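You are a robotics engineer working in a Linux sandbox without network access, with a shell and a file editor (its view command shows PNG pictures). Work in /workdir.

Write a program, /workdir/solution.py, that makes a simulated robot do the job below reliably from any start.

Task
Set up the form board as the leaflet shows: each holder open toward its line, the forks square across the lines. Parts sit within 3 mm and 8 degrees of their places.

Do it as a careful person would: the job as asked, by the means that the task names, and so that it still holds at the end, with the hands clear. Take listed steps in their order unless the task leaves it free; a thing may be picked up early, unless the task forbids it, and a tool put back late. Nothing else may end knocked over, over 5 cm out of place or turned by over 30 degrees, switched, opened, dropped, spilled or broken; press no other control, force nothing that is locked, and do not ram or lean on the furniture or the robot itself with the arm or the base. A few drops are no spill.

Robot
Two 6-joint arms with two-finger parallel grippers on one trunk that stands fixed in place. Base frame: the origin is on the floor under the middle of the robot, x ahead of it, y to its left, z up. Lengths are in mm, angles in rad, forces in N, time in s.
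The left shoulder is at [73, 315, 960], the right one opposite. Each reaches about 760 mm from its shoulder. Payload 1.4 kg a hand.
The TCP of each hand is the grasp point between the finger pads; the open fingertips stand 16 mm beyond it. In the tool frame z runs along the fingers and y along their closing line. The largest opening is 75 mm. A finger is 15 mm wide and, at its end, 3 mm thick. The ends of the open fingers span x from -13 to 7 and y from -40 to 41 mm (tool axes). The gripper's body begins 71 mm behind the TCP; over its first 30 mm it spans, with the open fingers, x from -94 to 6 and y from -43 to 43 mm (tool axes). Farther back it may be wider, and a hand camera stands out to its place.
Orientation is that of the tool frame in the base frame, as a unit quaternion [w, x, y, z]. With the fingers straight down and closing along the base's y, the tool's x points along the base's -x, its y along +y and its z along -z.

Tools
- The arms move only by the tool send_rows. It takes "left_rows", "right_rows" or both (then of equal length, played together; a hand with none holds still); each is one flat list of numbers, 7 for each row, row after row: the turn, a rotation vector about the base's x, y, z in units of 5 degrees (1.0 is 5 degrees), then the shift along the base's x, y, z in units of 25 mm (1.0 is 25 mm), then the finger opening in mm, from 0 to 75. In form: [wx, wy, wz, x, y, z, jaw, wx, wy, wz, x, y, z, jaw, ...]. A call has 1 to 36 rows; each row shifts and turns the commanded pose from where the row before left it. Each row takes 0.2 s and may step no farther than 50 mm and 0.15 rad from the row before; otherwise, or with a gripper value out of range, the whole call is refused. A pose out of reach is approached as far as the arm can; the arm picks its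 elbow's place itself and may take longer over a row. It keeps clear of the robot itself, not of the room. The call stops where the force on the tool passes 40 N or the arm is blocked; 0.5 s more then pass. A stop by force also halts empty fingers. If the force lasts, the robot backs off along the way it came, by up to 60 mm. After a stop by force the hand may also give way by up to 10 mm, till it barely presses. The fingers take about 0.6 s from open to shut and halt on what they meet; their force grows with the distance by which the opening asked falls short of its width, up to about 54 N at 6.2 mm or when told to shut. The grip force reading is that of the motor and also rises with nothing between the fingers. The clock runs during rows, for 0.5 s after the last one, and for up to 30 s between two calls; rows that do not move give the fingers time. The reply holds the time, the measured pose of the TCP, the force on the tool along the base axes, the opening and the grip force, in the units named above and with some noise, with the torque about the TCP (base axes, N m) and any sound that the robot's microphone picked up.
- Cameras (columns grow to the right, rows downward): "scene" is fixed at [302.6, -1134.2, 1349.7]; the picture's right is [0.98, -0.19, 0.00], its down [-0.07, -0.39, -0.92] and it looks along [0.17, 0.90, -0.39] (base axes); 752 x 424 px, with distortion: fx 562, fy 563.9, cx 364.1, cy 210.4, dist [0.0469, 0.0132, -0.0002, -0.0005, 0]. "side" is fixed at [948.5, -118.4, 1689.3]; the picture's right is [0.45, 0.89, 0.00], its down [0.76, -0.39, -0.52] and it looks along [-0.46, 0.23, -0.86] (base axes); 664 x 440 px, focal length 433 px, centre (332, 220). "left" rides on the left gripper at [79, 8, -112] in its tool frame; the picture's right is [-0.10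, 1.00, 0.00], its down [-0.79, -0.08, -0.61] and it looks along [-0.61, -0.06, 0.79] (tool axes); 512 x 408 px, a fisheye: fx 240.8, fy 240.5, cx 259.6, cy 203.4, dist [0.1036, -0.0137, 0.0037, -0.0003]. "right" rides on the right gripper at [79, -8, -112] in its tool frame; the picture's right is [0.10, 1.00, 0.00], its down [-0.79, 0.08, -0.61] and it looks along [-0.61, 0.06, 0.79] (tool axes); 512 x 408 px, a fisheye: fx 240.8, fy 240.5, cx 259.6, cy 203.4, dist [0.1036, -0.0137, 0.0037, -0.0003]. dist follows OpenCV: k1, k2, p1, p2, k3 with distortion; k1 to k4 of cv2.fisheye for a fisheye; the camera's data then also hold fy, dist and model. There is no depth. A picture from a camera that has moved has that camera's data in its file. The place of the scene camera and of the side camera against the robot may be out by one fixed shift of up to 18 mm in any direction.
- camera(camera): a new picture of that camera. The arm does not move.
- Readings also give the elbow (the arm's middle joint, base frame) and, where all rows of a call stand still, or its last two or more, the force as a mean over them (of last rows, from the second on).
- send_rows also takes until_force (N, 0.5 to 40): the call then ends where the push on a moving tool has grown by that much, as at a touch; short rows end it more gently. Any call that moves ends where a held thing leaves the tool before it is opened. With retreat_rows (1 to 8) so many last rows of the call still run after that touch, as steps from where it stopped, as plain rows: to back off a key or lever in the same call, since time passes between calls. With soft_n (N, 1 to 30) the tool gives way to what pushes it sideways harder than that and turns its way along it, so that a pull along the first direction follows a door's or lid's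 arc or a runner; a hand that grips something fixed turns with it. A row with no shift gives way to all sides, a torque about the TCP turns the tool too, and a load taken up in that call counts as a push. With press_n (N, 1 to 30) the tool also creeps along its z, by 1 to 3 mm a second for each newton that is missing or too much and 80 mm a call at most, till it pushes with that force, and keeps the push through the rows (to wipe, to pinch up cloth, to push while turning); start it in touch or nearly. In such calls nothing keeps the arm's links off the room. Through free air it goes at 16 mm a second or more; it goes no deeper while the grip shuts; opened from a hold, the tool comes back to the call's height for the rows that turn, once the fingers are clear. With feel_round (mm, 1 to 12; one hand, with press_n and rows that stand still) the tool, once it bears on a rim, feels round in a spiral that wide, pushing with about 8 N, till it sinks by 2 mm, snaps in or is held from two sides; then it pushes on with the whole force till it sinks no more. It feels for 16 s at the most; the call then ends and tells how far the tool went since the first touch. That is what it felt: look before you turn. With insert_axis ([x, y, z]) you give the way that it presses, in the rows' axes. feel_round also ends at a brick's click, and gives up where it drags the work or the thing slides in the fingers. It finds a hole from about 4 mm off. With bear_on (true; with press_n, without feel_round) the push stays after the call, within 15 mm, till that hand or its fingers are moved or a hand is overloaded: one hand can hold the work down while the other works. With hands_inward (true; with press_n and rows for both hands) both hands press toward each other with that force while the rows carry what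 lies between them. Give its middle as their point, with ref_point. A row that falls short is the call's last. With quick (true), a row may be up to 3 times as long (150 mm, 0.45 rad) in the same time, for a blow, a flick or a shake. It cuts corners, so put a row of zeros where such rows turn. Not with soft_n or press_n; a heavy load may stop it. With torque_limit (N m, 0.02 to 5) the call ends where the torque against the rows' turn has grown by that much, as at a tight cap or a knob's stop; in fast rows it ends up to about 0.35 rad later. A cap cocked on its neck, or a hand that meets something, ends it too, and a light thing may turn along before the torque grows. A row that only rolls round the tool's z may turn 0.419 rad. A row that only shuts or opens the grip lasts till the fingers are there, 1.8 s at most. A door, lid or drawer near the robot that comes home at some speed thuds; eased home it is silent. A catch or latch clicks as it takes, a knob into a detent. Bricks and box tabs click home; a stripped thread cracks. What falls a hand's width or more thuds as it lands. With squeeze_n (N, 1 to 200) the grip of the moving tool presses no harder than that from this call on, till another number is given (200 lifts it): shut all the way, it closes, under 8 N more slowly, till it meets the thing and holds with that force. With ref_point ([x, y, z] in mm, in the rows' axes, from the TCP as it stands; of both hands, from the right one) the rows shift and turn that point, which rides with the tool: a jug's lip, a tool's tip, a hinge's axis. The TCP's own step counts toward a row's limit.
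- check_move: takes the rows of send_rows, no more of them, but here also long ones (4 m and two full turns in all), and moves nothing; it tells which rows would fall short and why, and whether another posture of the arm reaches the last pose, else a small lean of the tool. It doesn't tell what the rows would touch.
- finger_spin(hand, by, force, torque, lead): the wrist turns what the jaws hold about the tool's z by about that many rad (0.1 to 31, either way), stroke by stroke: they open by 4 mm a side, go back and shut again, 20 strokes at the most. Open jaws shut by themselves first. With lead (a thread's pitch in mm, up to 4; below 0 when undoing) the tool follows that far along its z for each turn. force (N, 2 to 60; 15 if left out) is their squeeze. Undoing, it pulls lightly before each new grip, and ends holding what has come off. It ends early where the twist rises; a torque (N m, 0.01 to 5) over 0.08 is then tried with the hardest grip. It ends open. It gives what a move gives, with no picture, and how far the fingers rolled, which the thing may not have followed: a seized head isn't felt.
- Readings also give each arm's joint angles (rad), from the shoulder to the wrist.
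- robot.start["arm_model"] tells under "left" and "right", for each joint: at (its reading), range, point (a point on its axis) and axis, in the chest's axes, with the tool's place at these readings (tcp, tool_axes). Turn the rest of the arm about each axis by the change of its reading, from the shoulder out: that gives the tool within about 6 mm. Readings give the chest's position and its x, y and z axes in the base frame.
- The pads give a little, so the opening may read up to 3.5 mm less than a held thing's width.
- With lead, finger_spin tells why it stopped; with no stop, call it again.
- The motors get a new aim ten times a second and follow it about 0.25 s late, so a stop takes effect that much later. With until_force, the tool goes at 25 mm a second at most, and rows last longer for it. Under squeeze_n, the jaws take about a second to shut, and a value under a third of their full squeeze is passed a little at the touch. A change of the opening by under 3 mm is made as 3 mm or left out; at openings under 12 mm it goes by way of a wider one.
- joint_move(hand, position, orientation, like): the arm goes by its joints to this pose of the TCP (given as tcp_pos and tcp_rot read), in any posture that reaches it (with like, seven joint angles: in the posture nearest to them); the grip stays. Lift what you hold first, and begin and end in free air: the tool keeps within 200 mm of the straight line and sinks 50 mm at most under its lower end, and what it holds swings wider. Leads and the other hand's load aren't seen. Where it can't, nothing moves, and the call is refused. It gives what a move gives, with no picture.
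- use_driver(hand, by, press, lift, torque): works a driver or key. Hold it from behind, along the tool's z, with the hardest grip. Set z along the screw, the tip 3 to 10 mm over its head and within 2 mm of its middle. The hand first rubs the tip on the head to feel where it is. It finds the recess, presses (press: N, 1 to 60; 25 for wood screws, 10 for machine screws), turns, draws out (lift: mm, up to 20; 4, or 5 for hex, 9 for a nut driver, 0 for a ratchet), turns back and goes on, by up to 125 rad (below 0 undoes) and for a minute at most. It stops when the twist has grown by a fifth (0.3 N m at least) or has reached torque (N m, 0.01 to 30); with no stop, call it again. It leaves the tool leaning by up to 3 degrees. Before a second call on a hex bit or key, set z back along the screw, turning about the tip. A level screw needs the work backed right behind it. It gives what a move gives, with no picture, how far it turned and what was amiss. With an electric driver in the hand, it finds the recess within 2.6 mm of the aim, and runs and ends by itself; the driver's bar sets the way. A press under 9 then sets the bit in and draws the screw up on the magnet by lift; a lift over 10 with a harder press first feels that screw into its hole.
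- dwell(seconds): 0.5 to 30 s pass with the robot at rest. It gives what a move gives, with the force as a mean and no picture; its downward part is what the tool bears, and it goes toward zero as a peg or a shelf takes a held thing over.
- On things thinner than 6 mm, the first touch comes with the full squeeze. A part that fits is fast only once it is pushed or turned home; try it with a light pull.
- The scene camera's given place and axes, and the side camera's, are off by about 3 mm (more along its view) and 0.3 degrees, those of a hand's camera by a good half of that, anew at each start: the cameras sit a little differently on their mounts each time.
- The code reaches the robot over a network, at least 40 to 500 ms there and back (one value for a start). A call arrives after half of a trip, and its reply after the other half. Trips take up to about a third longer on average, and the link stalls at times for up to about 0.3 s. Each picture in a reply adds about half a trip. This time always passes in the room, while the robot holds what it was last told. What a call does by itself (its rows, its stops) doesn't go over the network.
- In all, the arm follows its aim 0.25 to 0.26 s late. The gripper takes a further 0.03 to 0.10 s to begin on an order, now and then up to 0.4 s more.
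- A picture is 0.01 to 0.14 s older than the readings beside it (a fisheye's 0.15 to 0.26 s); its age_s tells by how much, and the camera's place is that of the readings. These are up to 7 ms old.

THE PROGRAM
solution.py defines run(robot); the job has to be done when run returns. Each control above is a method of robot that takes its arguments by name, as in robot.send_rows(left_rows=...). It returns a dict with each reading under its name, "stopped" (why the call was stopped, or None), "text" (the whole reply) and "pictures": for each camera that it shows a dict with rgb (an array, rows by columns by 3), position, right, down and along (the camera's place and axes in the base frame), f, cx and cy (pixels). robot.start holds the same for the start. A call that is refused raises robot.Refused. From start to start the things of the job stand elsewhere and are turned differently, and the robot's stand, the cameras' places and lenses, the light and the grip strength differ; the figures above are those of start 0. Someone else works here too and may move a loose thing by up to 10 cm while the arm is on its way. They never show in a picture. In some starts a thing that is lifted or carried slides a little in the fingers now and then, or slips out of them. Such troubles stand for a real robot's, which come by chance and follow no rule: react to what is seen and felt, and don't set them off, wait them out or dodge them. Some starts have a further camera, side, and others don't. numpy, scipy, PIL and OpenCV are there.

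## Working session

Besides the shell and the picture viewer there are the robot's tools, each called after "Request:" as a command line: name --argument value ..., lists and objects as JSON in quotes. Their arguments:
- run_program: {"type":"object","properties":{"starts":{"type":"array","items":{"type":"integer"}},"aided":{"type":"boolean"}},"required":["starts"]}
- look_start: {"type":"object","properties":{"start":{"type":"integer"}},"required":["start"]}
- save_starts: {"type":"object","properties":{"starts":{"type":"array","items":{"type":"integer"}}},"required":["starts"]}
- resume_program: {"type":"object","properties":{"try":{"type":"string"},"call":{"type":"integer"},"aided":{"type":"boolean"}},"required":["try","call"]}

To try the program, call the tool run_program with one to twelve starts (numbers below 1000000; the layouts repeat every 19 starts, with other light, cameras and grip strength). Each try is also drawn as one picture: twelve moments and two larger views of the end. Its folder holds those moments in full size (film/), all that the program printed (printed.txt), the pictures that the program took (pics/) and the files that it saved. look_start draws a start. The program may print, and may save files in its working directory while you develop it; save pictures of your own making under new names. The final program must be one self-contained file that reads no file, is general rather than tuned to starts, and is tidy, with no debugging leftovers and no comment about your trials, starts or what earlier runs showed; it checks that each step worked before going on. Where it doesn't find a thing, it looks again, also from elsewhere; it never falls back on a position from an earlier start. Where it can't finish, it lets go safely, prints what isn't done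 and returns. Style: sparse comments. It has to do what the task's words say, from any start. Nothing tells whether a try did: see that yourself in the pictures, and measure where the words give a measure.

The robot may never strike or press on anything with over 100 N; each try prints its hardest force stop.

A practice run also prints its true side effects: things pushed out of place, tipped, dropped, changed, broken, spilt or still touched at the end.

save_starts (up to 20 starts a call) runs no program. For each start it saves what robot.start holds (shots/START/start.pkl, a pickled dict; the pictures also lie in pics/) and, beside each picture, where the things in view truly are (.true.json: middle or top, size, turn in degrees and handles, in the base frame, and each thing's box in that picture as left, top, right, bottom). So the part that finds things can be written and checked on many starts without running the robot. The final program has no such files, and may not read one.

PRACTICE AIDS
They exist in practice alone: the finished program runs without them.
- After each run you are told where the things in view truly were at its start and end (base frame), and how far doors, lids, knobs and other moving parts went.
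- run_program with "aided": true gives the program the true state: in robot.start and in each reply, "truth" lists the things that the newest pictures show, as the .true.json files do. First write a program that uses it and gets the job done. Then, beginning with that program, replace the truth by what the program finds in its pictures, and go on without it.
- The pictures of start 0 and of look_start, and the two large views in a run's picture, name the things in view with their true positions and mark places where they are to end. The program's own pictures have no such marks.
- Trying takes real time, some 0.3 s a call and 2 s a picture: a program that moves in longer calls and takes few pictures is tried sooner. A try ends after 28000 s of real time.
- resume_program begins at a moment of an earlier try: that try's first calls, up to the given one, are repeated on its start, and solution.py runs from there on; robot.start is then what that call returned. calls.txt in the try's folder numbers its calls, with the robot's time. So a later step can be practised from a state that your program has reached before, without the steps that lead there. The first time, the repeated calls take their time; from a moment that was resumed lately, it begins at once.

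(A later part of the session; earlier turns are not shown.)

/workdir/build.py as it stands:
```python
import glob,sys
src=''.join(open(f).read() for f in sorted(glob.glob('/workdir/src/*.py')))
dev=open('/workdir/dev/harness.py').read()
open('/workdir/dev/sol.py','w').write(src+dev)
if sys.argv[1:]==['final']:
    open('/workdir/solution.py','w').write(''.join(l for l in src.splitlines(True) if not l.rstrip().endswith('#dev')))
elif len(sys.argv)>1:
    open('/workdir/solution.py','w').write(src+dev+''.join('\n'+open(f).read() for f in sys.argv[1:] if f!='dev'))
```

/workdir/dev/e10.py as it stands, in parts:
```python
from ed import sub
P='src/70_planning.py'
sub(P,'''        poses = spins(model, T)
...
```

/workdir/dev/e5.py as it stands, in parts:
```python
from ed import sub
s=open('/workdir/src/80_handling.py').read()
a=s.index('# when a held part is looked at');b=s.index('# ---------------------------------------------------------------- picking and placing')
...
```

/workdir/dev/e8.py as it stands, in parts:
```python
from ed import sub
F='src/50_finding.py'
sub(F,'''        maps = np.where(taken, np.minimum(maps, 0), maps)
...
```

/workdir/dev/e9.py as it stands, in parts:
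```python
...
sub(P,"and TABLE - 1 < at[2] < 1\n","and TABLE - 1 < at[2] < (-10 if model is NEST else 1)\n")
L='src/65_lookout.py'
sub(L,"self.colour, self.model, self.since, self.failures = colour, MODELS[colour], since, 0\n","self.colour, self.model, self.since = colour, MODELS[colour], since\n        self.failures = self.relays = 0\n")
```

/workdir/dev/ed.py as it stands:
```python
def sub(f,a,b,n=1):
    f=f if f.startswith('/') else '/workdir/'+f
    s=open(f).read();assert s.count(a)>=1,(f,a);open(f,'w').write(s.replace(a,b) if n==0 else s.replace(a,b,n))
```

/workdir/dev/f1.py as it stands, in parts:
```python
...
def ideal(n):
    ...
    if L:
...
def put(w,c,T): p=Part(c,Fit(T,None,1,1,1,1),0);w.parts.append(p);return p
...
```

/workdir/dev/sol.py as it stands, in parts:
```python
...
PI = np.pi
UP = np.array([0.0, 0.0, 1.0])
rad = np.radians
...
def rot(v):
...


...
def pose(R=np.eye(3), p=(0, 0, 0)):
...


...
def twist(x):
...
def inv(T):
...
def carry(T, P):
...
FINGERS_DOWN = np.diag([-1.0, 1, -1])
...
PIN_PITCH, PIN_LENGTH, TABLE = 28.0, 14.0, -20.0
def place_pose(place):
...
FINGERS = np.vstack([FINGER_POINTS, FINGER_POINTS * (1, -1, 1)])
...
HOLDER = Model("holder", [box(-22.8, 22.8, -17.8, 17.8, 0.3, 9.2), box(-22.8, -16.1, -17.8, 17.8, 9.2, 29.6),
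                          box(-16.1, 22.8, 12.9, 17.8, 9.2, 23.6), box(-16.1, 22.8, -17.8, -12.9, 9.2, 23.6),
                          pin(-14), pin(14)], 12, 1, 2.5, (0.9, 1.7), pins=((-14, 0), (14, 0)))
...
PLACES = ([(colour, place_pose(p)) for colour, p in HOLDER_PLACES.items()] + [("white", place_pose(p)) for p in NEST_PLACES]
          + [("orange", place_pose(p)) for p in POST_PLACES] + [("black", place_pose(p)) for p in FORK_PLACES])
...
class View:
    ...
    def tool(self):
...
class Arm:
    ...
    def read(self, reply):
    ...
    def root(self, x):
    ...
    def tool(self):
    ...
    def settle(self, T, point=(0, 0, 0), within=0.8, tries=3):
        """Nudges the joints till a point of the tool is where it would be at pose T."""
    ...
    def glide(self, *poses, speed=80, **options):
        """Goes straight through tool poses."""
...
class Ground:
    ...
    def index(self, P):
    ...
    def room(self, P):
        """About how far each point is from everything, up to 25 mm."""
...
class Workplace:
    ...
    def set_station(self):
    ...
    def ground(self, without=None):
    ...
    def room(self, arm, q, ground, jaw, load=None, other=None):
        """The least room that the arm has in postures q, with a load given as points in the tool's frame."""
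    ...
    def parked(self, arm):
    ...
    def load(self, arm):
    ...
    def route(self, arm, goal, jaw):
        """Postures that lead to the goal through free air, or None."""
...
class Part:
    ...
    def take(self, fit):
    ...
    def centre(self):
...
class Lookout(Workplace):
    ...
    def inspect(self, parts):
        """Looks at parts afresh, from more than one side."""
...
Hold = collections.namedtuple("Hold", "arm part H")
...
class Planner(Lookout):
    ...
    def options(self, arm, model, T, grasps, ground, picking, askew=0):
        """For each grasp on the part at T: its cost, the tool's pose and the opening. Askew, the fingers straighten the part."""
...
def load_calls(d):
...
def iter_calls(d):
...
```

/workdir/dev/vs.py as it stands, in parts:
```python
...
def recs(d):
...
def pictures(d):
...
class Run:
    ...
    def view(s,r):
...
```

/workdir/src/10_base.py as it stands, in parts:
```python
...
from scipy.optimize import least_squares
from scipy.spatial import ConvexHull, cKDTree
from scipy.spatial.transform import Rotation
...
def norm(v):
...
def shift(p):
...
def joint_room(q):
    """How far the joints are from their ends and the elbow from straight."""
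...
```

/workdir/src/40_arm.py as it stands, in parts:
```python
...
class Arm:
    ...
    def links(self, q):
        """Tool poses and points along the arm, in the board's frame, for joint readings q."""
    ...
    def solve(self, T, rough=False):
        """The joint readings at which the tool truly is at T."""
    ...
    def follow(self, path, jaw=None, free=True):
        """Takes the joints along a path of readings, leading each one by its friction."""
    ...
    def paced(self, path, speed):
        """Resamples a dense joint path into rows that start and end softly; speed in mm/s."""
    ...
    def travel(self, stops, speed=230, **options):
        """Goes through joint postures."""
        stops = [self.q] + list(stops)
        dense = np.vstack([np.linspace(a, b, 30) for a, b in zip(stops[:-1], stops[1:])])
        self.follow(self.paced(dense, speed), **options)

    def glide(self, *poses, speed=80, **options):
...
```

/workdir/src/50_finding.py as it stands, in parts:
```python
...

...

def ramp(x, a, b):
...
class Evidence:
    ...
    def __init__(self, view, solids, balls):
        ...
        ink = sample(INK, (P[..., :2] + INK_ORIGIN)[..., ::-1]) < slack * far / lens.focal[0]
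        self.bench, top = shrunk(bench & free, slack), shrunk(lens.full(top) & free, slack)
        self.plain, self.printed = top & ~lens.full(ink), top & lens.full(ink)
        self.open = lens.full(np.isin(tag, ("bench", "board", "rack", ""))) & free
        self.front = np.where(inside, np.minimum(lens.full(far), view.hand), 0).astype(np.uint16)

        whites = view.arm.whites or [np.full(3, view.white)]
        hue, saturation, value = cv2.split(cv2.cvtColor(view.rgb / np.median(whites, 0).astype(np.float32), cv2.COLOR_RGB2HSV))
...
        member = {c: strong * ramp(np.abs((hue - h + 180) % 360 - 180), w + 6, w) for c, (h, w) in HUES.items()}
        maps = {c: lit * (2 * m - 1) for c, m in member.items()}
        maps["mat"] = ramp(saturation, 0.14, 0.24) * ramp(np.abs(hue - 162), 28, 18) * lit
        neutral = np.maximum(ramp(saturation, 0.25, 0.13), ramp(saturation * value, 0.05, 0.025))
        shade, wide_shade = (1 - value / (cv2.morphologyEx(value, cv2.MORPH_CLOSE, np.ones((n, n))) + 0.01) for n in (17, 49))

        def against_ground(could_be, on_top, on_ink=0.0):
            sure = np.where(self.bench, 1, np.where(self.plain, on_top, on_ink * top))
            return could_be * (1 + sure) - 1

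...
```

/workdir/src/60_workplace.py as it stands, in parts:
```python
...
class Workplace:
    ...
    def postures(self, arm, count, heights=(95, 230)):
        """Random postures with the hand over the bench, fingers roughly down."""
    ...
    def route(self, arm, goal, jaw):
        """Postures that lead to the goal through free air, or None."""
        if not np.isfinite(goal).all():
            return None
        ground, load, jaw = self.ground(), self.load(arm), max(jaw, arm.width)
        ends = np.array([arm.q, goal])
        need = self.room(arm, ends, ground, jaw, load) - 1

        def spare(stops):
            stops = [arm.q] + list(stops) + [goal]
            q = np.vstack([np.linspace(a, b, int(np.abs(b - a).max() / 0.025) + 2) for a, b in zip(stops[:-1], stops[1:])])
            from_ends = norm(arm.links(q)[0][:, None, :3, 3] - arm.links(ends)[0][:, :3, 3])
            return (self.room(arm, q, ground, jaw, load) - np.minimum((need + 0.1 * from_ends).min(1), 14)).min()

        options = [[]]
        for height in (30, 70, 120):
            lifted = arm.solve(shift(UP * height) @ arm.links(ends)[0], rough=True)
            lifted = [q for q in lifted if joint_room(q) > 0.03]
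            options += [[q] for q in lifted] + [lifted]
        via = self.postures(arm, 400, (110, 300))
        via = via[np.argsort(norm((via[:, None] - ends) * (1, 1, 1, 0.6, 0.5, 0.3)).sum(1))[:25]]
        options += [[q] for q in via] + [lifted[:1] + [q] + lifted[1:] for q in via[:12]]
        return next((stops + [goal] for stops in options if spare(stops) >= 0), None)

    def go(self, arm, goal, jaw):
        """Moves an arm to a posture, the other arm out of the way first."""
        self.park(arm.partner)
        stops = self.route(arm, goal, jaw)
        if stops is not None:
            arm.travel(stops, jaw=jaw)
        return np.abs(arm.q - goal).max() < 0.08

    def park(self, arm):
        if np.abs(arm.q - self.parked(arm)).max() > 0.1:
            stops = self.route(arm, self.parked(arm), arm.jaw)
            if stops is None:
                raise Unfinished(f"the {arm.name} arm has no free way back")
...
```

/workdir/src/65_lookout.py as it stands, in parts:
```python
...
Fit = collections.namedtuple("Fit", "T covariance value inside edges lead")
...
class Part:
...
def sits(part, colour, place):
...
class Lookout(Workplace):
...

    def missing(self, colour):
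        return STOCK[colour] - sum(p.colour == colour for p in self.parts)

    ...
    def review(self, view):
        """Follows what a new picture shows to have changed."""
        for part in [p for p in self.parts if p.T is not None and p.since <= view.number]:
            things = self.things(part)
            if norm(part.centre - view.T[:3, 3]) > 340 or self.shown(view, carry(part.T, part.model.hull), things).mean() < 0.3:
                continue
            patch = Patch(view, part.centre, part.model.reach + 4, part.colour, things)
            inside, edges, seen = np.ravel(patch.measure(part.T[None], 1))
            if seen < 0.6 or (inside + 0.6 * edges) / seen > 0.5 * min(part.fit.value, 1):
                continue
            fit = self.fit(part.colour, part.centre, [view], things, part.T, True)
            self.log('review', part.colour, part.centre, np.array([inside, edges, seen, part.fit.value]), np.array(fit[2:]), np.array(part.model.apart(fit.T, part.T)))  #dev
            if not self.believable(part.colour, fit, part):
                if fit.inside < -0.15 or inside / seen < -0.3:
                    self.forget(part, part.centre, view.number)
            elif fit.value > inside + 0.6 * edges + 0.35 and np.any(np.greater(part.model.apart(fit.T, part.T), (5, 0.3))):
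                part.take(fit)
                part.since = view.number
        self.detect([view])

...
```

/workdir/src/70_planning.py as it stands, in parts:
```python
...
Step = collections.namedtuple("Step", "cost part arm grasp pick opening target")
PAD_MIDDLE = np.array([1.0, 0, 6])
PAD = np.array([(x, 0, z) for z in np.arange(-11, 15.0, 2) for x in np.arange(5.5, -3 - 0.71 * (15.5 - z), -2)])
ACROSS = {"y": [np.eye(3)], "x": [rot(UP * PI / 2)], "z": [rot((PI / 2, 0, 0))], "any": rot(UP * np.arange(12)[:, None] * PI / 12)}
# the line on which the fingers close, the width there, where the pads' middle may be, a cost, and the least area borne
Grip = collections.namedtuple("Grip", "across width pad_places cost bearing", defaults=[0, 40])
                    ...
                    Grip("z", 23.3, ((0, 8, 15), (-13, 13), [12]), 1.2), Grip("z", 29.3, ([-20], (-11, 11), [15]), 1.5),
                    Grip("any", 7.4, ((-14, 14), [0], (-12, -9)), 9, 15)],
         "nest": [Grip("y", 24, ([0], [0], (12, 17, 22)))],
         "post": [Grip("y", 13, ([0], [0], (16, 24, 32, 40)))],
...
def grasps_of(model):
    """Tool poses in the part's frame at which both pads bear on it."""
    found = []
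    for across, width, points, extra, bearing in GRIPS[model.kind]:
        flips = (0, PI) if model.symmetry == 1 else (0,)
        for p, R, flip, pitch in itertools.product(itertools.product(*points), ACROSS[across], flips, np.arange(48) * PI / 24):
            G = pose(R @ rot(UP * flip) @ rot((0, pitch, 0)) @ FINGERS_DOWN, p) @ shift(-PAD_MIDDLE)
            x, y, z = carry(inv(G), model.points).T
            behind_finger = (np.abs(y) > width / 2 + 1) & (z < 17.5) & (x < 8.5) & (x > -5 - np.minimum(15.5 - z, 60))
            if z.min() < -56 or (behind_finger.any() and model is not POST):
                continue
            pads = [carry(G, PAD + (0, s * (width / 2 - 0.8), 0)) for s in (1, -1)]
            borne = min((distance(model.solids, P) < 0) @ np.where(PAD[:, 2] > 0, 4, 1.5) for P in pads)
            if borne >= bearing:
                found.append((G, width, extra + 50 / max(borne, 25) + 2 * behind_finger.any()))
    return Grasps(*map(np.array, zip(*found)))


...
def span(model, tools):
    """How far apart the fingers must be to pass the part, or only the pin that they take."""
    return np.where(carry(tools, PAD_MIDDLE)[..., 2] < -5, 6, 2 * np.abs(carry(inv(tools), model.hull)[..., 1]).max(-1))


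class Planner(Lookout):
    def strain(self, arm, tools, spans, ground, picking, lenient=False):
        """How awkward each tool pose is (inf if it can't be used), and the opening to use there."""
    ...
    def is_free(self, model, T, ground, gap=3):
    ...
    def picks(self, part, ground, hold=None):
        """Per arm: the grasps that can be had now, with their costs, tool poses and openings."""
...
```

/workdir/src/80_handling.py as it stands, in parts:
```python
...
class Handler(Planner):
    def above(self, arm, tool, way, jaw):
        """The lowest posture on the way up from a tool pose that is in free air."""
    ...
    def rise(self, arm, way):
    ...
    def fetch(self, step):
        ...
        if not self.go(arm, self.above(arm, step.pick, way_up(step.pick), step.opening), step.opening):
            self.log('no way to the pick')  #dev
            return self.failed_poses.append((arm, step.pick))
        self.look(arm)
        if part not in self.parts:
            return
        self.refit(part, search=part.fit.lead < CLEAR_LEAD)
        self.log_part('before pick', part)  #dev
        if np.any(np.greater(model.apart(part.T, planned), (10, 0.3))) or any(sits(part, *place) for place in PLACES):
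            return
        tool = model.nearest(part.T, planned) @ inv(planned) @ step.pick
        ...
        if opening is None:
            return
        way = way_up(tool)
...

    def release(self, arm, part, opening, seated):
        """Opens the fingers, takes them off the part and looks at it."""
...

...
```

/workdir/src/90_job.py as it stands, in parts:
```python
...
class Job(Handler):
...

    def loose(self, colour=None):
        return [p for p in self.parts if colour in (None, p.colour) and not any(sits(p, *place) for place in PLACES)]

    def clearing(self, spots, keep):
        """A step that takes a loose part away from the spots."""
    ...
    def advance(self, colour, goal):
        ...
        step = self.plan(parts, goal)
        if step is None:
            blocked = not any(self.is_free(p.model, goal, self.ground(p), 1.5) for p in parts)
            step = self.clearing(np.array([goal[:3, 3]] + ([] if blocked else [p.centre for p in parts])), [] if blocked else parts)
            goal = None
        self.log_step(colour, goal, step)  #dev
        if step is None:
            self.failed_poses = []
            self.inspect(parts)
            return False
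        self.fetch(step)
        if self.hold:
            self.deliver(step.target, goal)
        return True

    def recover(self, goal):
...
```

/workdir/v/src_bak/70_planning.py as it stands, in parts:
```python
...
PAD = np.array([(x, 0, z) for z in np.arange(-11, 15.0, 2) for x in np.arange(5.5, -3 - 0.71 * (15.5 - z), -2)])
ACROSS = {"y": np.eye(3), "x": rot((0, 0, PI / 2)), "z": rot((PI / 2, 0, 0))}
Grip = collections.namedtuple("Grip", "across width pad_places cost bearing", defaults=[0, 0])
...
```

View /workdir/v/s.png

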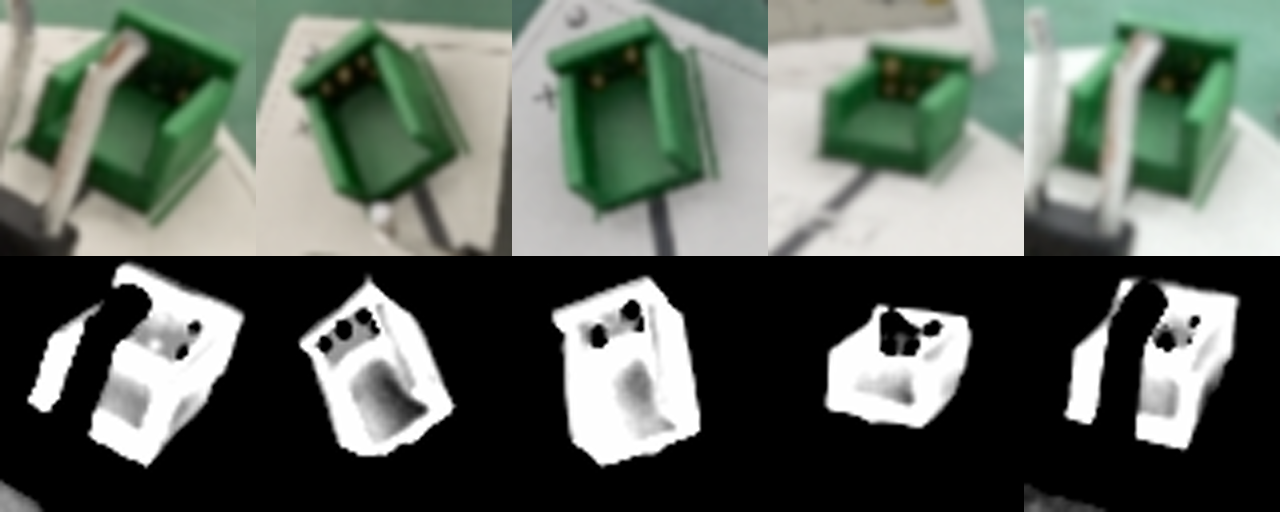

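```bash
cd /workdir/dev && export OMP_NUM_THREADS=1 OPENBLAS_NUM_THREADS=1 && sed -n 1,8p ../src/50_finding.py && python3 - <<'E'
from ed import sub
sub('src/50_finding.py','HUES = {"red": (1, 9), "orange": (23, 8), "yellow": (51, 10), "green": (126, 13), "blue": (230, 16)}','# hue, its leeway, and the least saturation\nHUES = {"red": (1, 9, 0.44), "orange": (23, 8, 0.44), "yellow": (51, 10, 0.44), "green": (126, 13, 0.33), "blue": (230, 16, 0.44)}')
sub('src/50_finding.py','''        lit, strong = ramp(value, 0.03, 0.09), ramp(saturation, 0.33, 0.5)
        member = {c: strong * ramp(np.abs((hue - h + 180) % 360 - 180), w + 6, w) for c, (h, w) in HUES.items()}
''','''        lit = ramp(value, 0.03, 0.09)
        member = {c: ramp(saturation, s, s + 0.16) * ramp(np.abs((hue - h + 180) % 360 - 180), w + 6, w) for c, (h, w, s) in HUES.items()}
''')
sub('src/65_lookout.py','''        for part in [p for p in self.parts if p.T is not None and p.since <= view.number]:''','''        for part in [p for p in self.loose() if p.T is not None and p.since <= view.number]:''')
sub('src/90_job.py','''    def loose(self, colour=None):
        return [p for p in self.parts if colour in (None, p.colour) and not any(sits(p, *place) for place in PLACES)]

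''','')
sub('src/65_lookout.py','''    def missing(self, colour):''','''    def loose(self, colour=None):
        return [p for p in self.parts if colour in (None, p.colour) and not any(sits(p, *place) for place in PLACES)]

    def missing(self, colour):''')
sub('src/80_handling.py','''or any(sits(part, *place) for place in PLACES):''','''or part not in self.loose():''')
E
cd .. && python3 build.py && cd dev && python3 h6.py holder | cut -c1-200; cat > g2.py <<'E'
# rebuild the state of a run at a recorded view and try a route
from vs import *
from fake import Dry
def state(d,n):
    rs=recs(d);r=[x for x in rs if x['n']<=n][-1];pics,start=pictures(d)
    class Rb: pass
    rb=Rb();rb.start=next(iter_calls(f'/workdir/runs/{d}'))[2];w=Job(rb)
    calls=load_calls(f'/workdir/runs/{d}')[:n+1]
    for a in w.arms:
        x=[x for x in rs if x['n']<=n and x['arm']==a.name][-1];a.x=x['x'];a.root_guess=x['root']@inv(twist(a.x[30:36]))
        a.read([c[2] for c in calls if a.name+'_joint angles' in c[2]][-1]);a.aim=a.q
    w.leaflet=r['leaflet'];w.set_station()
    w.parts=[Part(c,Fit(T,None,*f),0) for c,T,f in r['parts']]
    if r['hold']:
        p=Part(r['hold'][0],Fit(np.eye(4),None,1,1,1,1),0);p.T=None;w.parts.append(p);w.hold=Hold([a for a in w.arms if a.name==r['arm']][0],p,r['hold'][1])
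    return w
if __name__=='__main__':
  import time
  for d,n,tg in (('014_start39',211,(-55,-61,0)),('014_start47',246,(-55,-61,0))):
    w=state(d,n);arm,part,H=w.hold;cost,tools,_=w.options(arm,part.model,place_pose(tg),inv(H)[None],w.ground(),False)
    goal=w.above(arm,tools[0],UP,arm.width);print(arm.name,arm.q,goal,arm.tool[:3,3],w.room(arm,np.array([arm.q,goal]),w.ground(),arm.width,w.load(arm)),arm.partner.q-w.parked(arm.partner))
    q=np.linspace(arm.q,goal,15);print(w.room(arm,q,w.ground(),arm.width,w.load(arm)))
    for k in range(4): t=time.time();s=w.route(arm,goal,0);print(s and len(s),round(time.time()-t,2))
E
python3 g2.py
```

```text
# ---------------------------------------------------------------- what the pixels speak for

HUES = {"red": (1, 9), "orange": (23, 8), "yellow": (51, 10), "green": (126, 13), "blue": (230, 16)}


def ramp(x, a, b):
    return np.clip((x - a) / (b - a), 0, 1)
['holder'] 81 right 0.98 value [0.89 1.19] lead [0.08 0.18 0.25] wrong leads [0.04 0.01] far one [[1.0, 0.08], [1.0, 0.15], [0.0, 0.01]]
left [ 0.23  1.19  0.87  0.15  1.29 -0.13] [1.16 0.77 1.57 0.09 2.24 0.75] [295.26 209.45  47.97] [12.   20.98] [-0.   -0.01 -0.01  0.    0.01 -0.01]
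[ 12.   -44.1   -9.99   7.5   18.02   8.   -14.36  -3.31   4.17   5.88   7.99  10.54   6.37  12.    20.98]
None 2.3
None 2.25
None 2.13
None 2.05
left [-0.5   0.74  1.72  0.71  1.01  1.47] [ 1.23  1.19  0.74  1.12  2.04 -1.65] [ 54.87 471.39  47.88] [21.5  20.99] [-0.   -0.01 -0.01  0.   -0.    0.  ]
[ 21.5   16.48   5.82 -37.53 -25.42 -70.67  -6.4  -23.81 -23.49 -19.2  -19.57 -53.72 -19.55 -38.86  20.99]
None 1.95
None 3.11
None 2.81
None 2.59
```

```bash
cd /workdir/dev && export OMP_NUM_THREADS=1 OPENBLAS_NUM_THREADS=1 && sed -n 1,16p ../src/10_base.py && python3 - <<'E'
from ed import sub
s=open('/workdir/src/60_workplace.py').read()
i=s.index('        ends = np.array([arm.q, goal])');j=s.index('    def go(self')
s=s[:i]+'''        ends = np.array([arm.q, goal])
        tools, need = arm.links(ends)[0], self.room(arm, ends, ground, jaw, load) - 1

        def free(q):
            from_ends = norm(arm.links(q)[0][:, None, :3, 3] - tools[:, :3, 3])
            return self.room(arm, q, ground, jaw, load) >= np.minimum((need + 0.1 * from_ends).min(1), 14)

        @functools.cache
        def passable(a, b):
            q = np.linspace(nodes[a], nodes[b], int(np.abs(nodes[b] - nodes[a]).max() / 0.025) + 2)
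            return free(q[::6]).all() and free(q).all()

        nodes = ends
        if passable(0, 1):
            return [goal]
        lifted = arm.solve(shift(UP * np.array([30, 70, 120])[:, None, None]) @ tools, rough=True)
        near = ends + self.random.normal(size=(60, 2, 6)) * (0.2, 0.3, 0.3, 0.3, 0.3, 0.3)
        via = np.vstack([*lifted, *near, self.postures(arm, 150, (110, 300))])
        via = via[joint_room(via) > 0.03]
        nodes = np.vstack([ends, via[free(via)]])
        length = 0.25 + norm((nodes[:, None] - nodes) * (1, 1, 1, 0.6, 0.5, 0.3)) ** 1.2
        for _ in range(500):
            onward, path = dijkstra(length, indices=1, return_predecessors=True)[1], [0]
            while onward[path[-1]] >= 0:
                path.append(onward[path[-1]])
            blocked = next((leg for leg in zip(path, path[1:]) if not passable(*leg)), None)
            if blocked is None:
                return list(nodes[path[1:]]) or None
            length[blocked] = length[blocked[::-1]] = np.inf

'''+s[j:]
open('/workdir/src/60_workplace.py','w').write(s)
sub('src/10_base.py','from scipy.spatial import','from scipy.sparse.csgraph import dijkstra\nfrom scipy.spatial import')
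sub('src/40_arm.py','''        dense = np.vstack([np.linspace(a, b, 30) for a, b in zip(stops[:-1], stops[1:])])
        self.follow(self.paced(dense, speed), **options)
''','''        self.follow(np.vstack([self.paced(np.linspace(a, b, 30), speed) for a, b in zip(stops, stops[1:])]), **options)
''')
E
cd .. && python3 build.py && cd dev && python3 g2.py
```

```text
"""Sets up the form board: holders, clip nests, guide posts and forks, in the leaflet's order.

All places are in the board's frame (origin in the middle of its top, x away from the robot,
y to the left). Every hand picture is registered on the board's drawing, which also calibrates
the arms. Parts are found by fitting their models to the pictures.
"""
import collections
import functools
import itertools

import cv2
import numpy as np
from scipy import ndimage
from scipy.optimize import least_squares
from scipy.spatial import ConvexHull, cKDTree
from scipy.spatial.transform import Rotation
left [ 0.23  1.19  0.87  0.15  1.29 -0.13] [1.16 0.77 1.57 0.09 2.24 0.75] [295.26 209.45  47.97] [12.   20.98] [-0.   -0.01 -0.01  0.    0.01 -0.01]
[ 12.   -44.1   -9.99   7.5   18.02   8.   -14.36  -3.31   4.17   5.88   7.99  10.54   6.37  12.    20.98]
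2 0.95
3 1.41
3 2.33
3 1.64
left [-0.5   0.74  1.72  0.71  1.01  1.47] [ 1.23  1.19  0.74  1.12  2.04 -1.65] [ 54.87 471.39  47.88] [21.5  20.99] [-0.   -0.01 -0.01  0.   -0.    0.  ]
[ 21.5   16.48   5.82 -37.53 -25.42 -70.67  -6.4  -23.81 -23.49 -19.2  -19.57 -53.72 -19.55 -38.86  20.99]
3 4.99
3 1.3
3 2.18
3 1.15
```

```bash
cd /workdir/dev && export OMP_NUM_THREADS=1 OPENBLAS_NUM_THREADS=1 && grep -n -A14 "^def finger_points\|^FINGERS =\|^BODY_POINTS" ../src/30_view.py ../src/10_base.py | cut -d- -f3- | head -50; grep -n -A22 "^def seeds_near" ../src/50_finding.py
```

```text
270:def seeds_near(model, centre, random, count=1500):
271-    R = Rotation.random(count, random_state=random).as_matrix()
272-    R[::5] = rot(UP * random.uniform(0, 2 * PI, (len(R[::5]), 1)))
273-    scatter = 7 if model in (POST, NEST) else 4
274-    seeds = [pose(R, centre + random.normal(size=(count, 3)) * scatter - R @ model.centre)]
275-    if len(model.pins) == 1:
276-        yaws = rot(UP * np.arange(0, PI, 0.15 if model.symmetry else 9)[:, None])
277-        seeds += [pose(yaws, (*HOLES.data[k], 0)) for k in HOLES.query_ball_point(centre[:2], 25)]
278-    return np.concatenate(seeds + [T[None] for _, T in PLACES if norm(T[:2, 3] - centre[:2]) < 25])
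279-
280-
281-def blobs(view, colour):
282-    """Rays through the middles of the patches of a colour, and how far the station lies behind them."""
283-    hints = view.evidence.hints(colour)
284-    mask = cv2.morphologyEx(((hints > 25) & view.evidence.open).astype(np.uint8), cv2.MORPH_CLOSE, disc(1))
285-    count, labels, _, middles = cv2.connectedComponentsWithStats(cv2.morphologyEx(mask, cv2.MORPH_OPEN, disc(1)))
286-    pixels = np.bincount(labels[hints > 62], minlength=count)
287-    rays, eye = view.rays(middles[1:]), view.T[:3, 3]
288-    reach = eye[2] / np.maximum(-rays[:, 2], 1e-3)
289-    area = pixels[1:] * (reach / view.lens.focal[0]) ** 2
290-    keep = (reach < 520) & (area > (50 if colour == "black" else 110)) & (area < 9000)
291-    return rays[keep], reach[keep]
```

```bash
cd /workdir && grep -n -B22 -A8 "^def finger_points" src/*.py | cut -d- -f3- | head -60
```

```text
FINGER = {1: finger(1), -1: finger(-1)}
HAND_BODY = [box(-94, 6, -43, 43, -92, -70, "hand"), box(-88, -70, -12, 12, -112, -92, "hand"),
             lathe([(30, -195), (30, -92)], (-44, 0), "hand", 12)]
SLIDE = {s: box(-8, 6.5, -34 * s, 24 * s, -72, -62, "hand") for s in (1, -1)}
CAMERA_ARM = [box(72, 100, -21, 21, -135, -107), rod((-15, 0, -122), (80, 0, -122), 9)]
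FINGER_POINTS = np.vstack([P[(P[:, 2] > -12) == tip] for tip, step in ((True, 6.0), (False, 12.0))
                           for P in [surface_points(FINGER[1], step)]]) + (0, 0.01, 0)
FINGERS = np.vstack([FINGER_POINTS, FINGER_POINTS * (1, -1, 1)])
BODY_POINTS = surface_points(HAND_BODY + CAMERA_ARM, 16.0)


def hand_depth(origin, rays, jaw):
    """Distance along rays (tool frame) to the hand."""
    d = depth(HAND_BODY, origin, rays)
    for s in (1, -1):
        d = np.minimum(d, depth(FINGER[s] + [SLIDE[s]], origin - (0, s * jaw / 2, 0), rays))
    return d



src/20_station.py:124:def finger_points(jaw):
    return FINGERS + np.sign(FINGERS) * (0, jaw / 2, 0)
```

```bash
cd /workdir/dev && export OMP_NUM_THREADS=1 OPENBLAS_NUM_THREADS=1 && python3 - <<'E'
from ed import sub
P='src/70_planning.py'
sub(P,''', "z": [rot((PI / 2, 0, 0))], "any": rot(UP * np.arange(12)[:, None] * PI / 12)}''',''', "z": rot((PI / 2, 0, 0))}''')
sub(P,'''ACROSS = {"y": [np.eye(3)], "x": [rot(UP * PI / 2)],''','''ACROSS = {"y": np.eye(3), "x": rot(UP * PI / 2),''')
sub(P,'''1.5),
                    Grip("any", 7.4, ((-14, 14), [0], (-12, -9)), 9, 15)],''','''1.5)],''')
sub(P,'''        for p, R, flip, pitch in itertools.product(itertools.product(*points), ACROSS[across], flips, np.arange(48) * PI / 24):
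            G = pose(R @ rot''','''        for p, flip, pitch in itertools.product(itertools.product(*points), flips, np.arange(48) * PI / 24):
            G = pose(ACROSS[across] @ rot''')
sub(P,'''    """How far apart the fingers must be to pass the part, or only the pin that they take."""
    return np.where(carry(tools, PAD_MIDDLE)[..., 2] < -5, 6, 2 * np.abs(carry(inv(tools), model.hull)[..., 1]).max(-1))''','''    """How far apart the fingers must be to pass the part."""
    return 2 * np.abs(carry(inv(tools), model.hull)[..., 1]).max(-1)''')
open('/workdir/'+P,'a').write('''
    def plan_drag(self, part):
        """An arm, a tool pose and a shift with which a fingertip on a part's top draws it to where it can be gripped."""
        model, ground, best = part.model, self.ground(part), (np.inf, None)
        P, grasps = carry(part.T, model.points), grasps_of(model).tools
        top = P[P[:, 2] > P[:, 2].max() - 1].mean(0)
        for arm in self.arms:
            away = top - arm.root(arm.x)[:3, 3]
            tilt, roll = np.mgrid[0:1.2:0.1, -1.8:1.9:0.2].reshape(2, -1, 1)
            R = rot(UP * np.arctan2(away[1], away[0])) @ rot(tilt * (0, -1, 0)) @ rot(UP * roll) @ FINGERS_DOWN
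            lowest = FINGERS[(R[:, 2] @ FINGERS.T).argmin(1)]
            tools = pose(R, top) @ shift(-lowest)
            costs = self.strain(arm, tools, np.zeros(len(tools)), ground, False)[0]
            for way in rot(UP * np.arange(16)[:, None] * PI / 8)[:, 0] if np.isfinite(costs).any() else []:
                slid = P + np.arange(3, 40, 3)[:, None, None] * way
                level = ((ground.top(slid) - slid[..., 2]).max(1) < 2) & (ground.top(slid.mean(1)) > TABLE - 1)
                way = way * 3 * np.logical_and.accumulate(level).sum()
                total = costs + self.strain(arm, shift(way - PRESS * UP) @ tools, np.zeros(len(tools)), ground, False)[0]
                if norm(way) > 8 and np.isfinite(total).any():
                    after = self.options(arm, model, shift(way) @ part.T, grasps, ground, True, 0.2)[0]
                    cost = 0.2 * total.min() + min(after.min(), 20) + norm((away + way)[:2]) / 20
                    best = min(best, (cost, (arm, tools[total.argmin()], way)), key=lambda b: b[0])
        return best[1]
''')
sub(P,'''PAD_MIDDLE = np.array([1.0, 0, 6])
''','''PAD_MIDDLE, PRESS = np.array([1.0, 0, 6]), 8.0
''')
sub('src/80_handling.py','''    def release(self, arm''','''    def drag(self, part):
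        """Draws a part that can't be gripped where it lies to a better place; False if there is no way to."""
        arm, tool, way = self.plan_drag(part) or (None, None, None)
        self.log('=== DRAG', part.colour, part.centre, way, arm and tool[:3, :3].ravel())  #dev
        if arm is None or not self.go(arm, self.above(arm, tool, UP, 0), 0):
            return False
        over, pressed = shift(UP * 6) @ tool, shift(-UP * PRESS) @ tool
        arm.glide(over, speed=50)
        arm.settle(over, 16 * UP, 1.5, 2)
        arm.glide(pressed, shift(way) @ pressed, speed=20, free=False)
        self.log('dragged', (arm.tool - tool)[:3, 3], arm.force)  #dev
        part.T, part.since = shift(way * 0.7) @ part.T, next(self.numbers)
        self.rise(arm, UP)
        self.inspect([part])
        return True

    def release(self, arm''')
sub('src/90_job.py','''        if step is None:
            blocked = not any(self.is_free(p.model, goal, self.ground(p), 1.5) for p in parts)
            step = self.clearing(np.array([goal[:3, 3]] + ([] if blocked else [p.centre for p in parts])), [] if blocked else parts)
            goal = None
        self.log_step(colour, goal, step)  #dev
        if step is None:
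            self.failed_poses = []
            self.inspect(parts)
            return False
''','''        if step is None:
            hemmed = [p.centre for p in parts if self.picks(p, self.station)]
            if not any(self.is_free(p.model, goal, self.ground(p), 1.5) for p in parts):
                step = self.clearing([goal[:3, 3]], [])
            elif hemmed:
                step = self.clearing([goal[:3, 3]] + hemmed, parts)
            goal = None
        self.log_step(colour, goal, step)  #dev
        if step is None:
            self.failed_poses = []
            self.inspect(parts)
            stuck = [p for p in self.loose(colour) if not self.picks(p, self.ground(p))]
            return len(stuck) == len(self.loose(colour)) and any(self.drag(p) for p in stuck)
''')
E
cd .. && python3 build.py && cd dev && cat > f3.py <<'E'
from f1 import *
import time
w=ideal(11);R=rot(UP*rad(83))@rot((PI/2,0,0))
for dx in (10,0,-8,-15,-27):
  w.parts=[];T=pose(R,np.array([201+dx,-59,-2.2])-R@HOLDER.middle);p=put(w,'yellow',T);print('dx',dx)
  for a,(g,c,tools,o) in w.picks(p,w.ground(p)).items():
    k=np.argmin(c); print('  ',a.name,len(c),'%.1f'%c[k],carry(g[k],PAD_MIDDLE).round(),'z',tools[k][:3,2].round(2),'y',tools[k][:3,1].round(2),o[k],joint_room(a.solve(tools[k])).round(3))
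  t=time.time();s=w.plan_drag(p);print('   drag',s and (s[2].round(),s[1][:3,2].round(2),s[1][:3,1].round(2),joint_room(s[0].solve(s[1])).round(3)),round(time.time()-t,1))
for tip in (.73,):
  Rt=rot(UP*rad(83))@rot((PI/2-tip,0,0));P=HOLDER.hull@Rt.T;T=pose(Rt,np.array([0,-59,-20-P[:,2].min()]));T[0,3]=193-12;p.T=T;print('tipped',p.centre,{a.name:(len(x[1]),x[1].min()) for a,x in w.picks(p,w.ground(p)).items()})
E
python3 f3.py
```

```text
dx 10
   drag None 0.0
dx 0
   drag (array([-28., -28.,   0.]), array([ 0.76,  0.2 , -0.62]), array([ 0.64, -0.06,  0.76]), np.float64(0.051)) 0.8
dx -8
   drag (array([-19., -19.,   0.]), array([ 0.81,  0.22, -0.54]), array([-0.58,  0.4 , -0.71]), np.float64(0.081)) 0.6
dx -15
   drag (array([-13., -30.,   0.]), array([ 0.81,  0.22, -0.54]), array([-0.58,  0.4 , -0.71]), np.float64(0.132)) 0.5
dx -27
   drag (array([  0., -39.,   0.]), array([ 0.69,  0.19, -0.7 ]), array([-0.59, -0.4 , -0.7 ]), np.float64(0.132)) 0.3
tipped [189.88 -60.09   1.07] {}
```

```bash
cd /workdir/dev && export OMP_NUM_THREADS=1 OPENBLAS_NUM_THREADS=1 && cat > f7.py <<'E'
from f1 import *
w=ideal(11);print(w.leaflet[:2,3],w.leaflet[:2,0]);g=grasps_of(HOLDER);a=w.arms[0];ground=w.ground()
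def least(T):
    for sk in (0,.2,.35,.5):
        c=w.options(a,HOLDER,T,g.tools,ground,True,sk)[0]
        if np.isfinite(c).any(): return '%.2f(%2d)'%(sk,np.isfinite(c).sum())
    return '   -    '
for tip in (0,.73,PI/2):
 for x,y in ((201,-59),(185,-59),(176,-59),(185,-120),(176,-120),(185,-180),(176,-180),(185,-240)):
  s=''
  for yaw in (83,105,130,180,225,270,315,0,45):
    R=rot(UP*rad(yaw))@rot((PI/2-tip,0,0));P=HOLDER.hull@R.T;T=pose(R,np.array([x,y,0])-R@HOLDER.middle);T[2,3]=-20-P[:,2].min();s+=least(T)+' '
  print('%.1f'%tip,x,y,s)
E
python3 f7.py
```

```text
[230.   0.] [1. 0.]
0.0 201 -59    -        -        -        -        -        -        -        -        -     
0.0 185 -59    -        -        -        -        -        -        -        -        -     
0.0 176 -59    -        -        -        -        -        -        -        -        -     
0.0 185 -120    -        -        -        -        -        -        -        -        -     
0.0 176 -120    -        -        -     0.35( 1)    -        -        -        -        -     
0.0 185 -180 0.50( 1)    -        -     0.50( 1)    -        -     0.35( 1)    -        -     
0.0 176 -180 0.35( 1)    -     0.35( 2) 0.20( 1) 0.35( 1) 0.35( 1) 0.50( 2) 0.50( 1) 0.35( 1) 
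0.0 185 -240 0.50( 3)    -     0.35( 2) 0.35( 2) 0.35( 3)    -     0.35( 2)    -     0.35( 1) 
0.7 201 -59    -        -        -        -        -        -        -        -        -     
0.7 185 -59    -        -        -        -        -        -        -        -        -     
0.7 176 -59    -        -        -        -        -        -        -        -        -     
0.7 185 -120    -        -     0.50( 1)    -        -        -        -        -        -     
0.7 176 -120    -     0.50( 1)    -     0.50( 3)    -        -        -        -        -     
0.7 185 -180    -        -     0.20( 1) 0.35( 1)    -        -     0.35( 1)    -     0.50( 2) 
0.7 176 -180 0.00( 1) 0.00( 1)    -     0.50( 4)    -     0.20( 1)    -        -        -     
0.7 185 -240 0.00( 1) 0.00( 1) 0.00( 6) 0.20( 2) 0.50( 2) 0.35( 1) 0.35( 7) 0.35( 1) 0.50( 3) 
1.6 201 -59    -        -        -        -        -        -        -        -        -     
1.6 185 -59    -        -        -        -        -        -        -        -        -     
1.6 176 -59    -        -        -        -        -        -        -        -        -     
1.6 185 -120    -        -        -        -     0.35( 1)    -        -        -     0.35( 1) 
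1.6 176 -120 0.35( 1)    -        -     0.35( 2) 0.35( 1)    -        -     0.35( 2) 0.35( 1) 
1.6 185 -180 0.35( 1)    -        -     0.50( 1) 0.35( 3)    -        -     0.50( 1) 0.35( 3) 
1.6 176 -180 0.20( 2) 0.20( 2) 0.50( 2) 0.20( 2) 0.35( 2) 0.20( 2) 0.35( 1) 0.20( 2) 0.35( 2) 
1.6 185 -240 0.35( 1) 0.20( 2) 0.35( 2) 0.35( 3) 0.35( 5)    -     0.35( 4) 0.35( 3) 0.35( 5) 
```

```bash
cd /workdir/dev && export OMP_NUM_THREADS=1 OPENBLAS_NUM_THREADS=1 && python3 - <<'E'
s=open('/workdir/src/70_planning.py').read()
i=s.index('    def plan_drag')
s=s[:i]+'''    def plan_drag(self, part):
        """An arm, a tool pose and a shift with which a fingertip on a part's top draws it to where it can be gripped."""
        model, ground, best = part.model, self.ground(part), (np.inf, None)
        P = carry(part.T, model.points)
        top = P[P[:, 2] > P[:, 2].max() - 1]
        tilt, roll = np.mgrid[0:1.2:0.08, -1.8:1.9:0.15].reshape(2, -1, 1)
        for arm, way in itertools.product(self.arms, rot(UP * np.arange(24)[:, None] * PI / 12)[:, 0]):
            slid = P + np.arange(3, 130, 3)[:, None, None] * way
            level = ((ground.top(slid) - slid[..., 2]).max(1) < 2) & (ground.top(slid.mean(1)) > TABLE - 1)
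            spot, away = top.mean(0) - 0.35 * np.std(top @ way) * way, part.centre - arm.root(arm.x)[:3, 3]
            way = way * 3 * np.logical_and.accumulate(level).sum()
            R = rot(UP * np.arctan2(away[1], away[0])) @ rot(tilt * (0, -1, 0)) @ rot(UP * roll) @ FINGERS_DOWN
            tools = pose(R, spot) @ shift(-FINGERS[(R[:, 2] @ FINGERS.T).argmin(1)])
            costs = np.mean([self.strain(arm, shift(t * (way - PRESS * UP)) @ tools, np.zeros(len(tools)), ground, False, True)[0]
                             for t in np.linspace(0, 1, 6)], axis=0)
            if norm(way) > 8 and np.isfinite(costs).any():
                after = self.options(arm, model, shift(way) @ part.T, grasps_of(model).tools, ground, True)[0]
                cost = 0.2 * costs.min() + 0.3 * min(after.min(), 12) + max(norm((away + way)[:2]), 450) / 10
                best = min(best, (cost, (arm, tools[costs.argmin()], way)), key=lambda b: b[0])
        return best[1]
'''
open('/workdir/src/70_planning.py','w').write(s)
E
cd .. && python3 build.py && cd dev && cat > f3.py <<'E'
from f1 import *
import time
w=ideal(11);R=rot(UP*rad(83))@rot((PI/2,0,0))
T=pose(R,np.array([201,-59,-2.2])-R@HOLDER.middle);p=put(w,'yellow',T)
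for k in range(5):
  print(p.centre.round(),{a.name:(len(x[1]),x[1].min().round(1)) for a,x in w.picks(p,w.ground(p)).items()})
  t=time.time();s=w.plan_drag(p);print('   drag',s and (s[2].round(),s[1][:3,2].round(2),s[1][:3,1].round(2),joint_room(s[0].solve(s[1])).round(3)),round(time.time()-t,1))
  if not s: break
  p.T=shift(s[2])@p.T
E
python3 f3.py; cat ../build.py
```

```text
[205. -60.  -2.] {}
   drag (array([ -28., -104.,    0.]), array([ 0.83,  0.22, -0.51]), array([-0.55,  0.37, -0.75]), np.float64(0.055)) 2.8
[ 177. -164.   -2.] {'right': (2, np.float64(7.4))}
   drag (array([   0., -129.,    0.]), array([ 0.76,  0.1 , -0.64]), array([-0.13,  0.99,  0.  ]), np.float64(0.123)) 3.2
[ 177. -293.   -2.] {'right': (2, np.float64(7.3))}
   drag (array([-30.,  -0.,   0.]), array([ 0.77, -0.05, -0.64]), array([0.06, 1.  , 0.  ]), np.float64(0.137)) 5.0
[ 147. -293.   -2.] {'right': (4, np.float64(1.6))}
   drag (array([-0., 27.,  0.]), array([ 0.77, -0.05, -0.64]), array([0.07, 1.  , 0.  ]), np.float64(0.386)) 9.1
[ 147. -266.   -2.] {'right': (1, np.float64(3.6))}
   drag (array([   0., -129.,    0.]), array([ 0.77, -0.02, -0.64]), array([0.02, 1.  , 0.  ]), np.float64(0.4)) 9.6
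import glob,sys
src=''.join(open(f).read() for f in sorted(glob.glob('/workdir/src/*.py')))
dev=open('/workdir/dev/harness.py').read()
open('/workdir/dev/sol.py','w').write(src+dev)
if sys.argv[1:]==['final']:
    open('/workdir/solution.py','w').write(''.join(l for l in src.splitlines(True) if not l.rstrip().endswith('#dev')))
elif len(sys.argv)>1:
    open('/workdir/solution.py','w').write(src+dev+''.join('\n'+open(f).read() for f in sys.argv[1:] if f!='dev'))
```

```bash
cd /workdir && cat > dev/y2.py <<'E'
_op=Job.open_places
Job.open_places=lambda s:[p for p in _op(s) if p[0]=='yellow']
E
python3 build.py dev/y2.py
```

```text
(no output)
```

Request:
run_program --starts '[30,49]' --aided true

```text
start 30: the program ran to its end; ended at 1239 s after 420 calls; force stops 0; side effects: none; picture: runs/015_start30/film.png
truly, at the start (base frame, mm): clip nest middle [454.0, 416.0, 762.0], turned -32.0 degrees; clip nest middle [370.0, 150.0, 762.0], turned -167.0 degrees; guide post middle [531.0, 419.0, 776.0], turned 56.0 degrees; guide post middle [422.0, 364.0, 776.0], turned 169.0 degrees; guide post middle [510.0, 208.0, 776.0], turned -47.0 degrees; guide post middle [382.0, 251.0, 776.0], turned 98.0 degrees; routing fork middle [585.0, 312.0, 783.0], turned -90.0 degrees; routing fork middle [585.0, 258.0, 783.0], turned -90.0 degrees; routing fork middle [635.0, 312.0, 783.0], turned -90.0 degrees; routing fork middle [635.0, 258.0, 783.0], turned -90.0 degrees; routing fork middle [685.0, 312.0, 783.0], turned -90.0 degrees; connector holder middle [381.0, -306.0, 762.0], turned 53.0 degrees; connector holder middle [510.0, -317.0, 763.0], turned -23.0 degrees; connector holder middle [761.0, -109.0, 758.0], turned -97.0 degrees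; connector holder middle [377.0, -222.0, 758.0], turned -36.0 degrees
truly, at the end (base frame, mm): clip nest middle [454.0, 416.0, 762.0], turned -32.0 degrees; clip nest middle [370.0, 150.0, 762.0], turned -167.0 degrees; guide post middle [531.0, 419.0, 776.0], turned 56.0 degrees; guide post middle [422.0, 364.0, 776.0], turned 169.0 degrees; guide post middle [510.0, 208.0, 776.0], turned -47.0 degrees; guide post middle [382.0, 251.0, 776.0], turned 98.0 degrees; routing fork middle [585.0, 312.0, 783.0], turned -90.0 degrees; routing fork middle [585.0, 258.0, 783.0], turned -90.0 degrees; routing fork middle [635.0, 312.0, 783.0], turned -90.0 degrees; routing fork middle [635.0, 258.0, 783.0], turned -90.0 degrees; routing fork middle [685.0, 312.0, 783.0], turned -90.0 degrees; connector holder middle [381.0, -306.0, 762.0], turned 53.0 degrees; connector holder middle [510.0, -317.0, 763.0], turned -23.0 degrees; connector holder middle [766.0, -249.0, 758.0], turned -109.0 degrees; connector holder middle [377.0, -222.0, 758.0], turned -36.0 degrees
Not done: the yellow holder at (-90, -202) on the board
calls 420 clock 1238.9 cpu 279

start 49: the program ran to its end; ended at 750 s after 256 calls; force stops 0; side effects: none; picture: runs/015_start49/film.png
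truly, at the start (base frame, mm): clip nest middle [454.0, 416.0, 762.0], turned -32.0 degrees; clip nest middle [370.0, 150.0, 762.0], turned -167.0 degrees; guide post middle [531.0, 419.0, 776.0], turned 56.0 degrees; guide post middle [422.0, 364.0, 776.0], turned 169.0 degrees; guide post middle [510.0, 208.0, 776.0], turned -47.0 degrees; guide post middle [382.0, 251.0, 776.0], turned 98.0 degrees; routing fork middle [585.0, 312.0, 783.0], turned -90.0 degrees; routing fork middle [585.0, 258.0, 783.0], turned -90.0 degrees; routing fork middle [635.0, 312.0, 783.0], turned -90.0 degrees; routing fork middle [635.0, 258.0, 783.0], turned -90.0 degrees; routing fork middle [685.0, 312.0, 783.0], turned -90.0 degrees; connector holder middle [381.0, -306.0, 762.0], turned 53.0 degrees; connector holder middle [510.0, -317.0, 763.0], turned -23.0 degrees; connector holder middle [761.0, -109.0, 758.0], turned -97.0 degrees; connector holder middle [377.0, -222.0, 758.0], turned -36.0 degrees
truly, at the end (base frame, mm): clip nest middle [454.0, 416.0, 762.0], turned -32.0 degrees; clip nest middle [370.0, 150.0, 762.0], turned -167.0 degrees; guide post middle [531.0, 419.0, 776.0], turned 56.0 degrees; guide post middle [422.0, 364.0, 776.0], turned 169.0 degrees; guide post middle [510.0, 208.0, 776.0], turned -47.0 degrees; guide post middle [382.0, 251.0, 776.0], turned 98.0 degrees; routing fork middle [585.0, 312.0, 783.0], turned -90.0 degrees; routing fork middle [585.0, 258.0, 783.0], turned -90.0 degrees; routing fork middle [635.0, 312.0, 783.0], turned -90.0 degrees; routing fork middle [635.0, 258.0, 783.0], turned -90.0 degrees; routing fork middle [685.0, 312.0, 783.0], turned -90.0 degrees; connector holder middle [381.0, -306.0, 762.0], turned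 53.0 degrees; connector holder middle [510.0, -317.0, 763.0], turned -23.0 degrees; connector holder middle [765.0, -202.0, 758.0], turned -108.0 degrees; connector holder middle [377.0, -222.0, 758.0], turned -36.0 degrees
Not done: the yellow holder at (-90, -202) on the board
calls 256 clock 749.8 cpu 173
```

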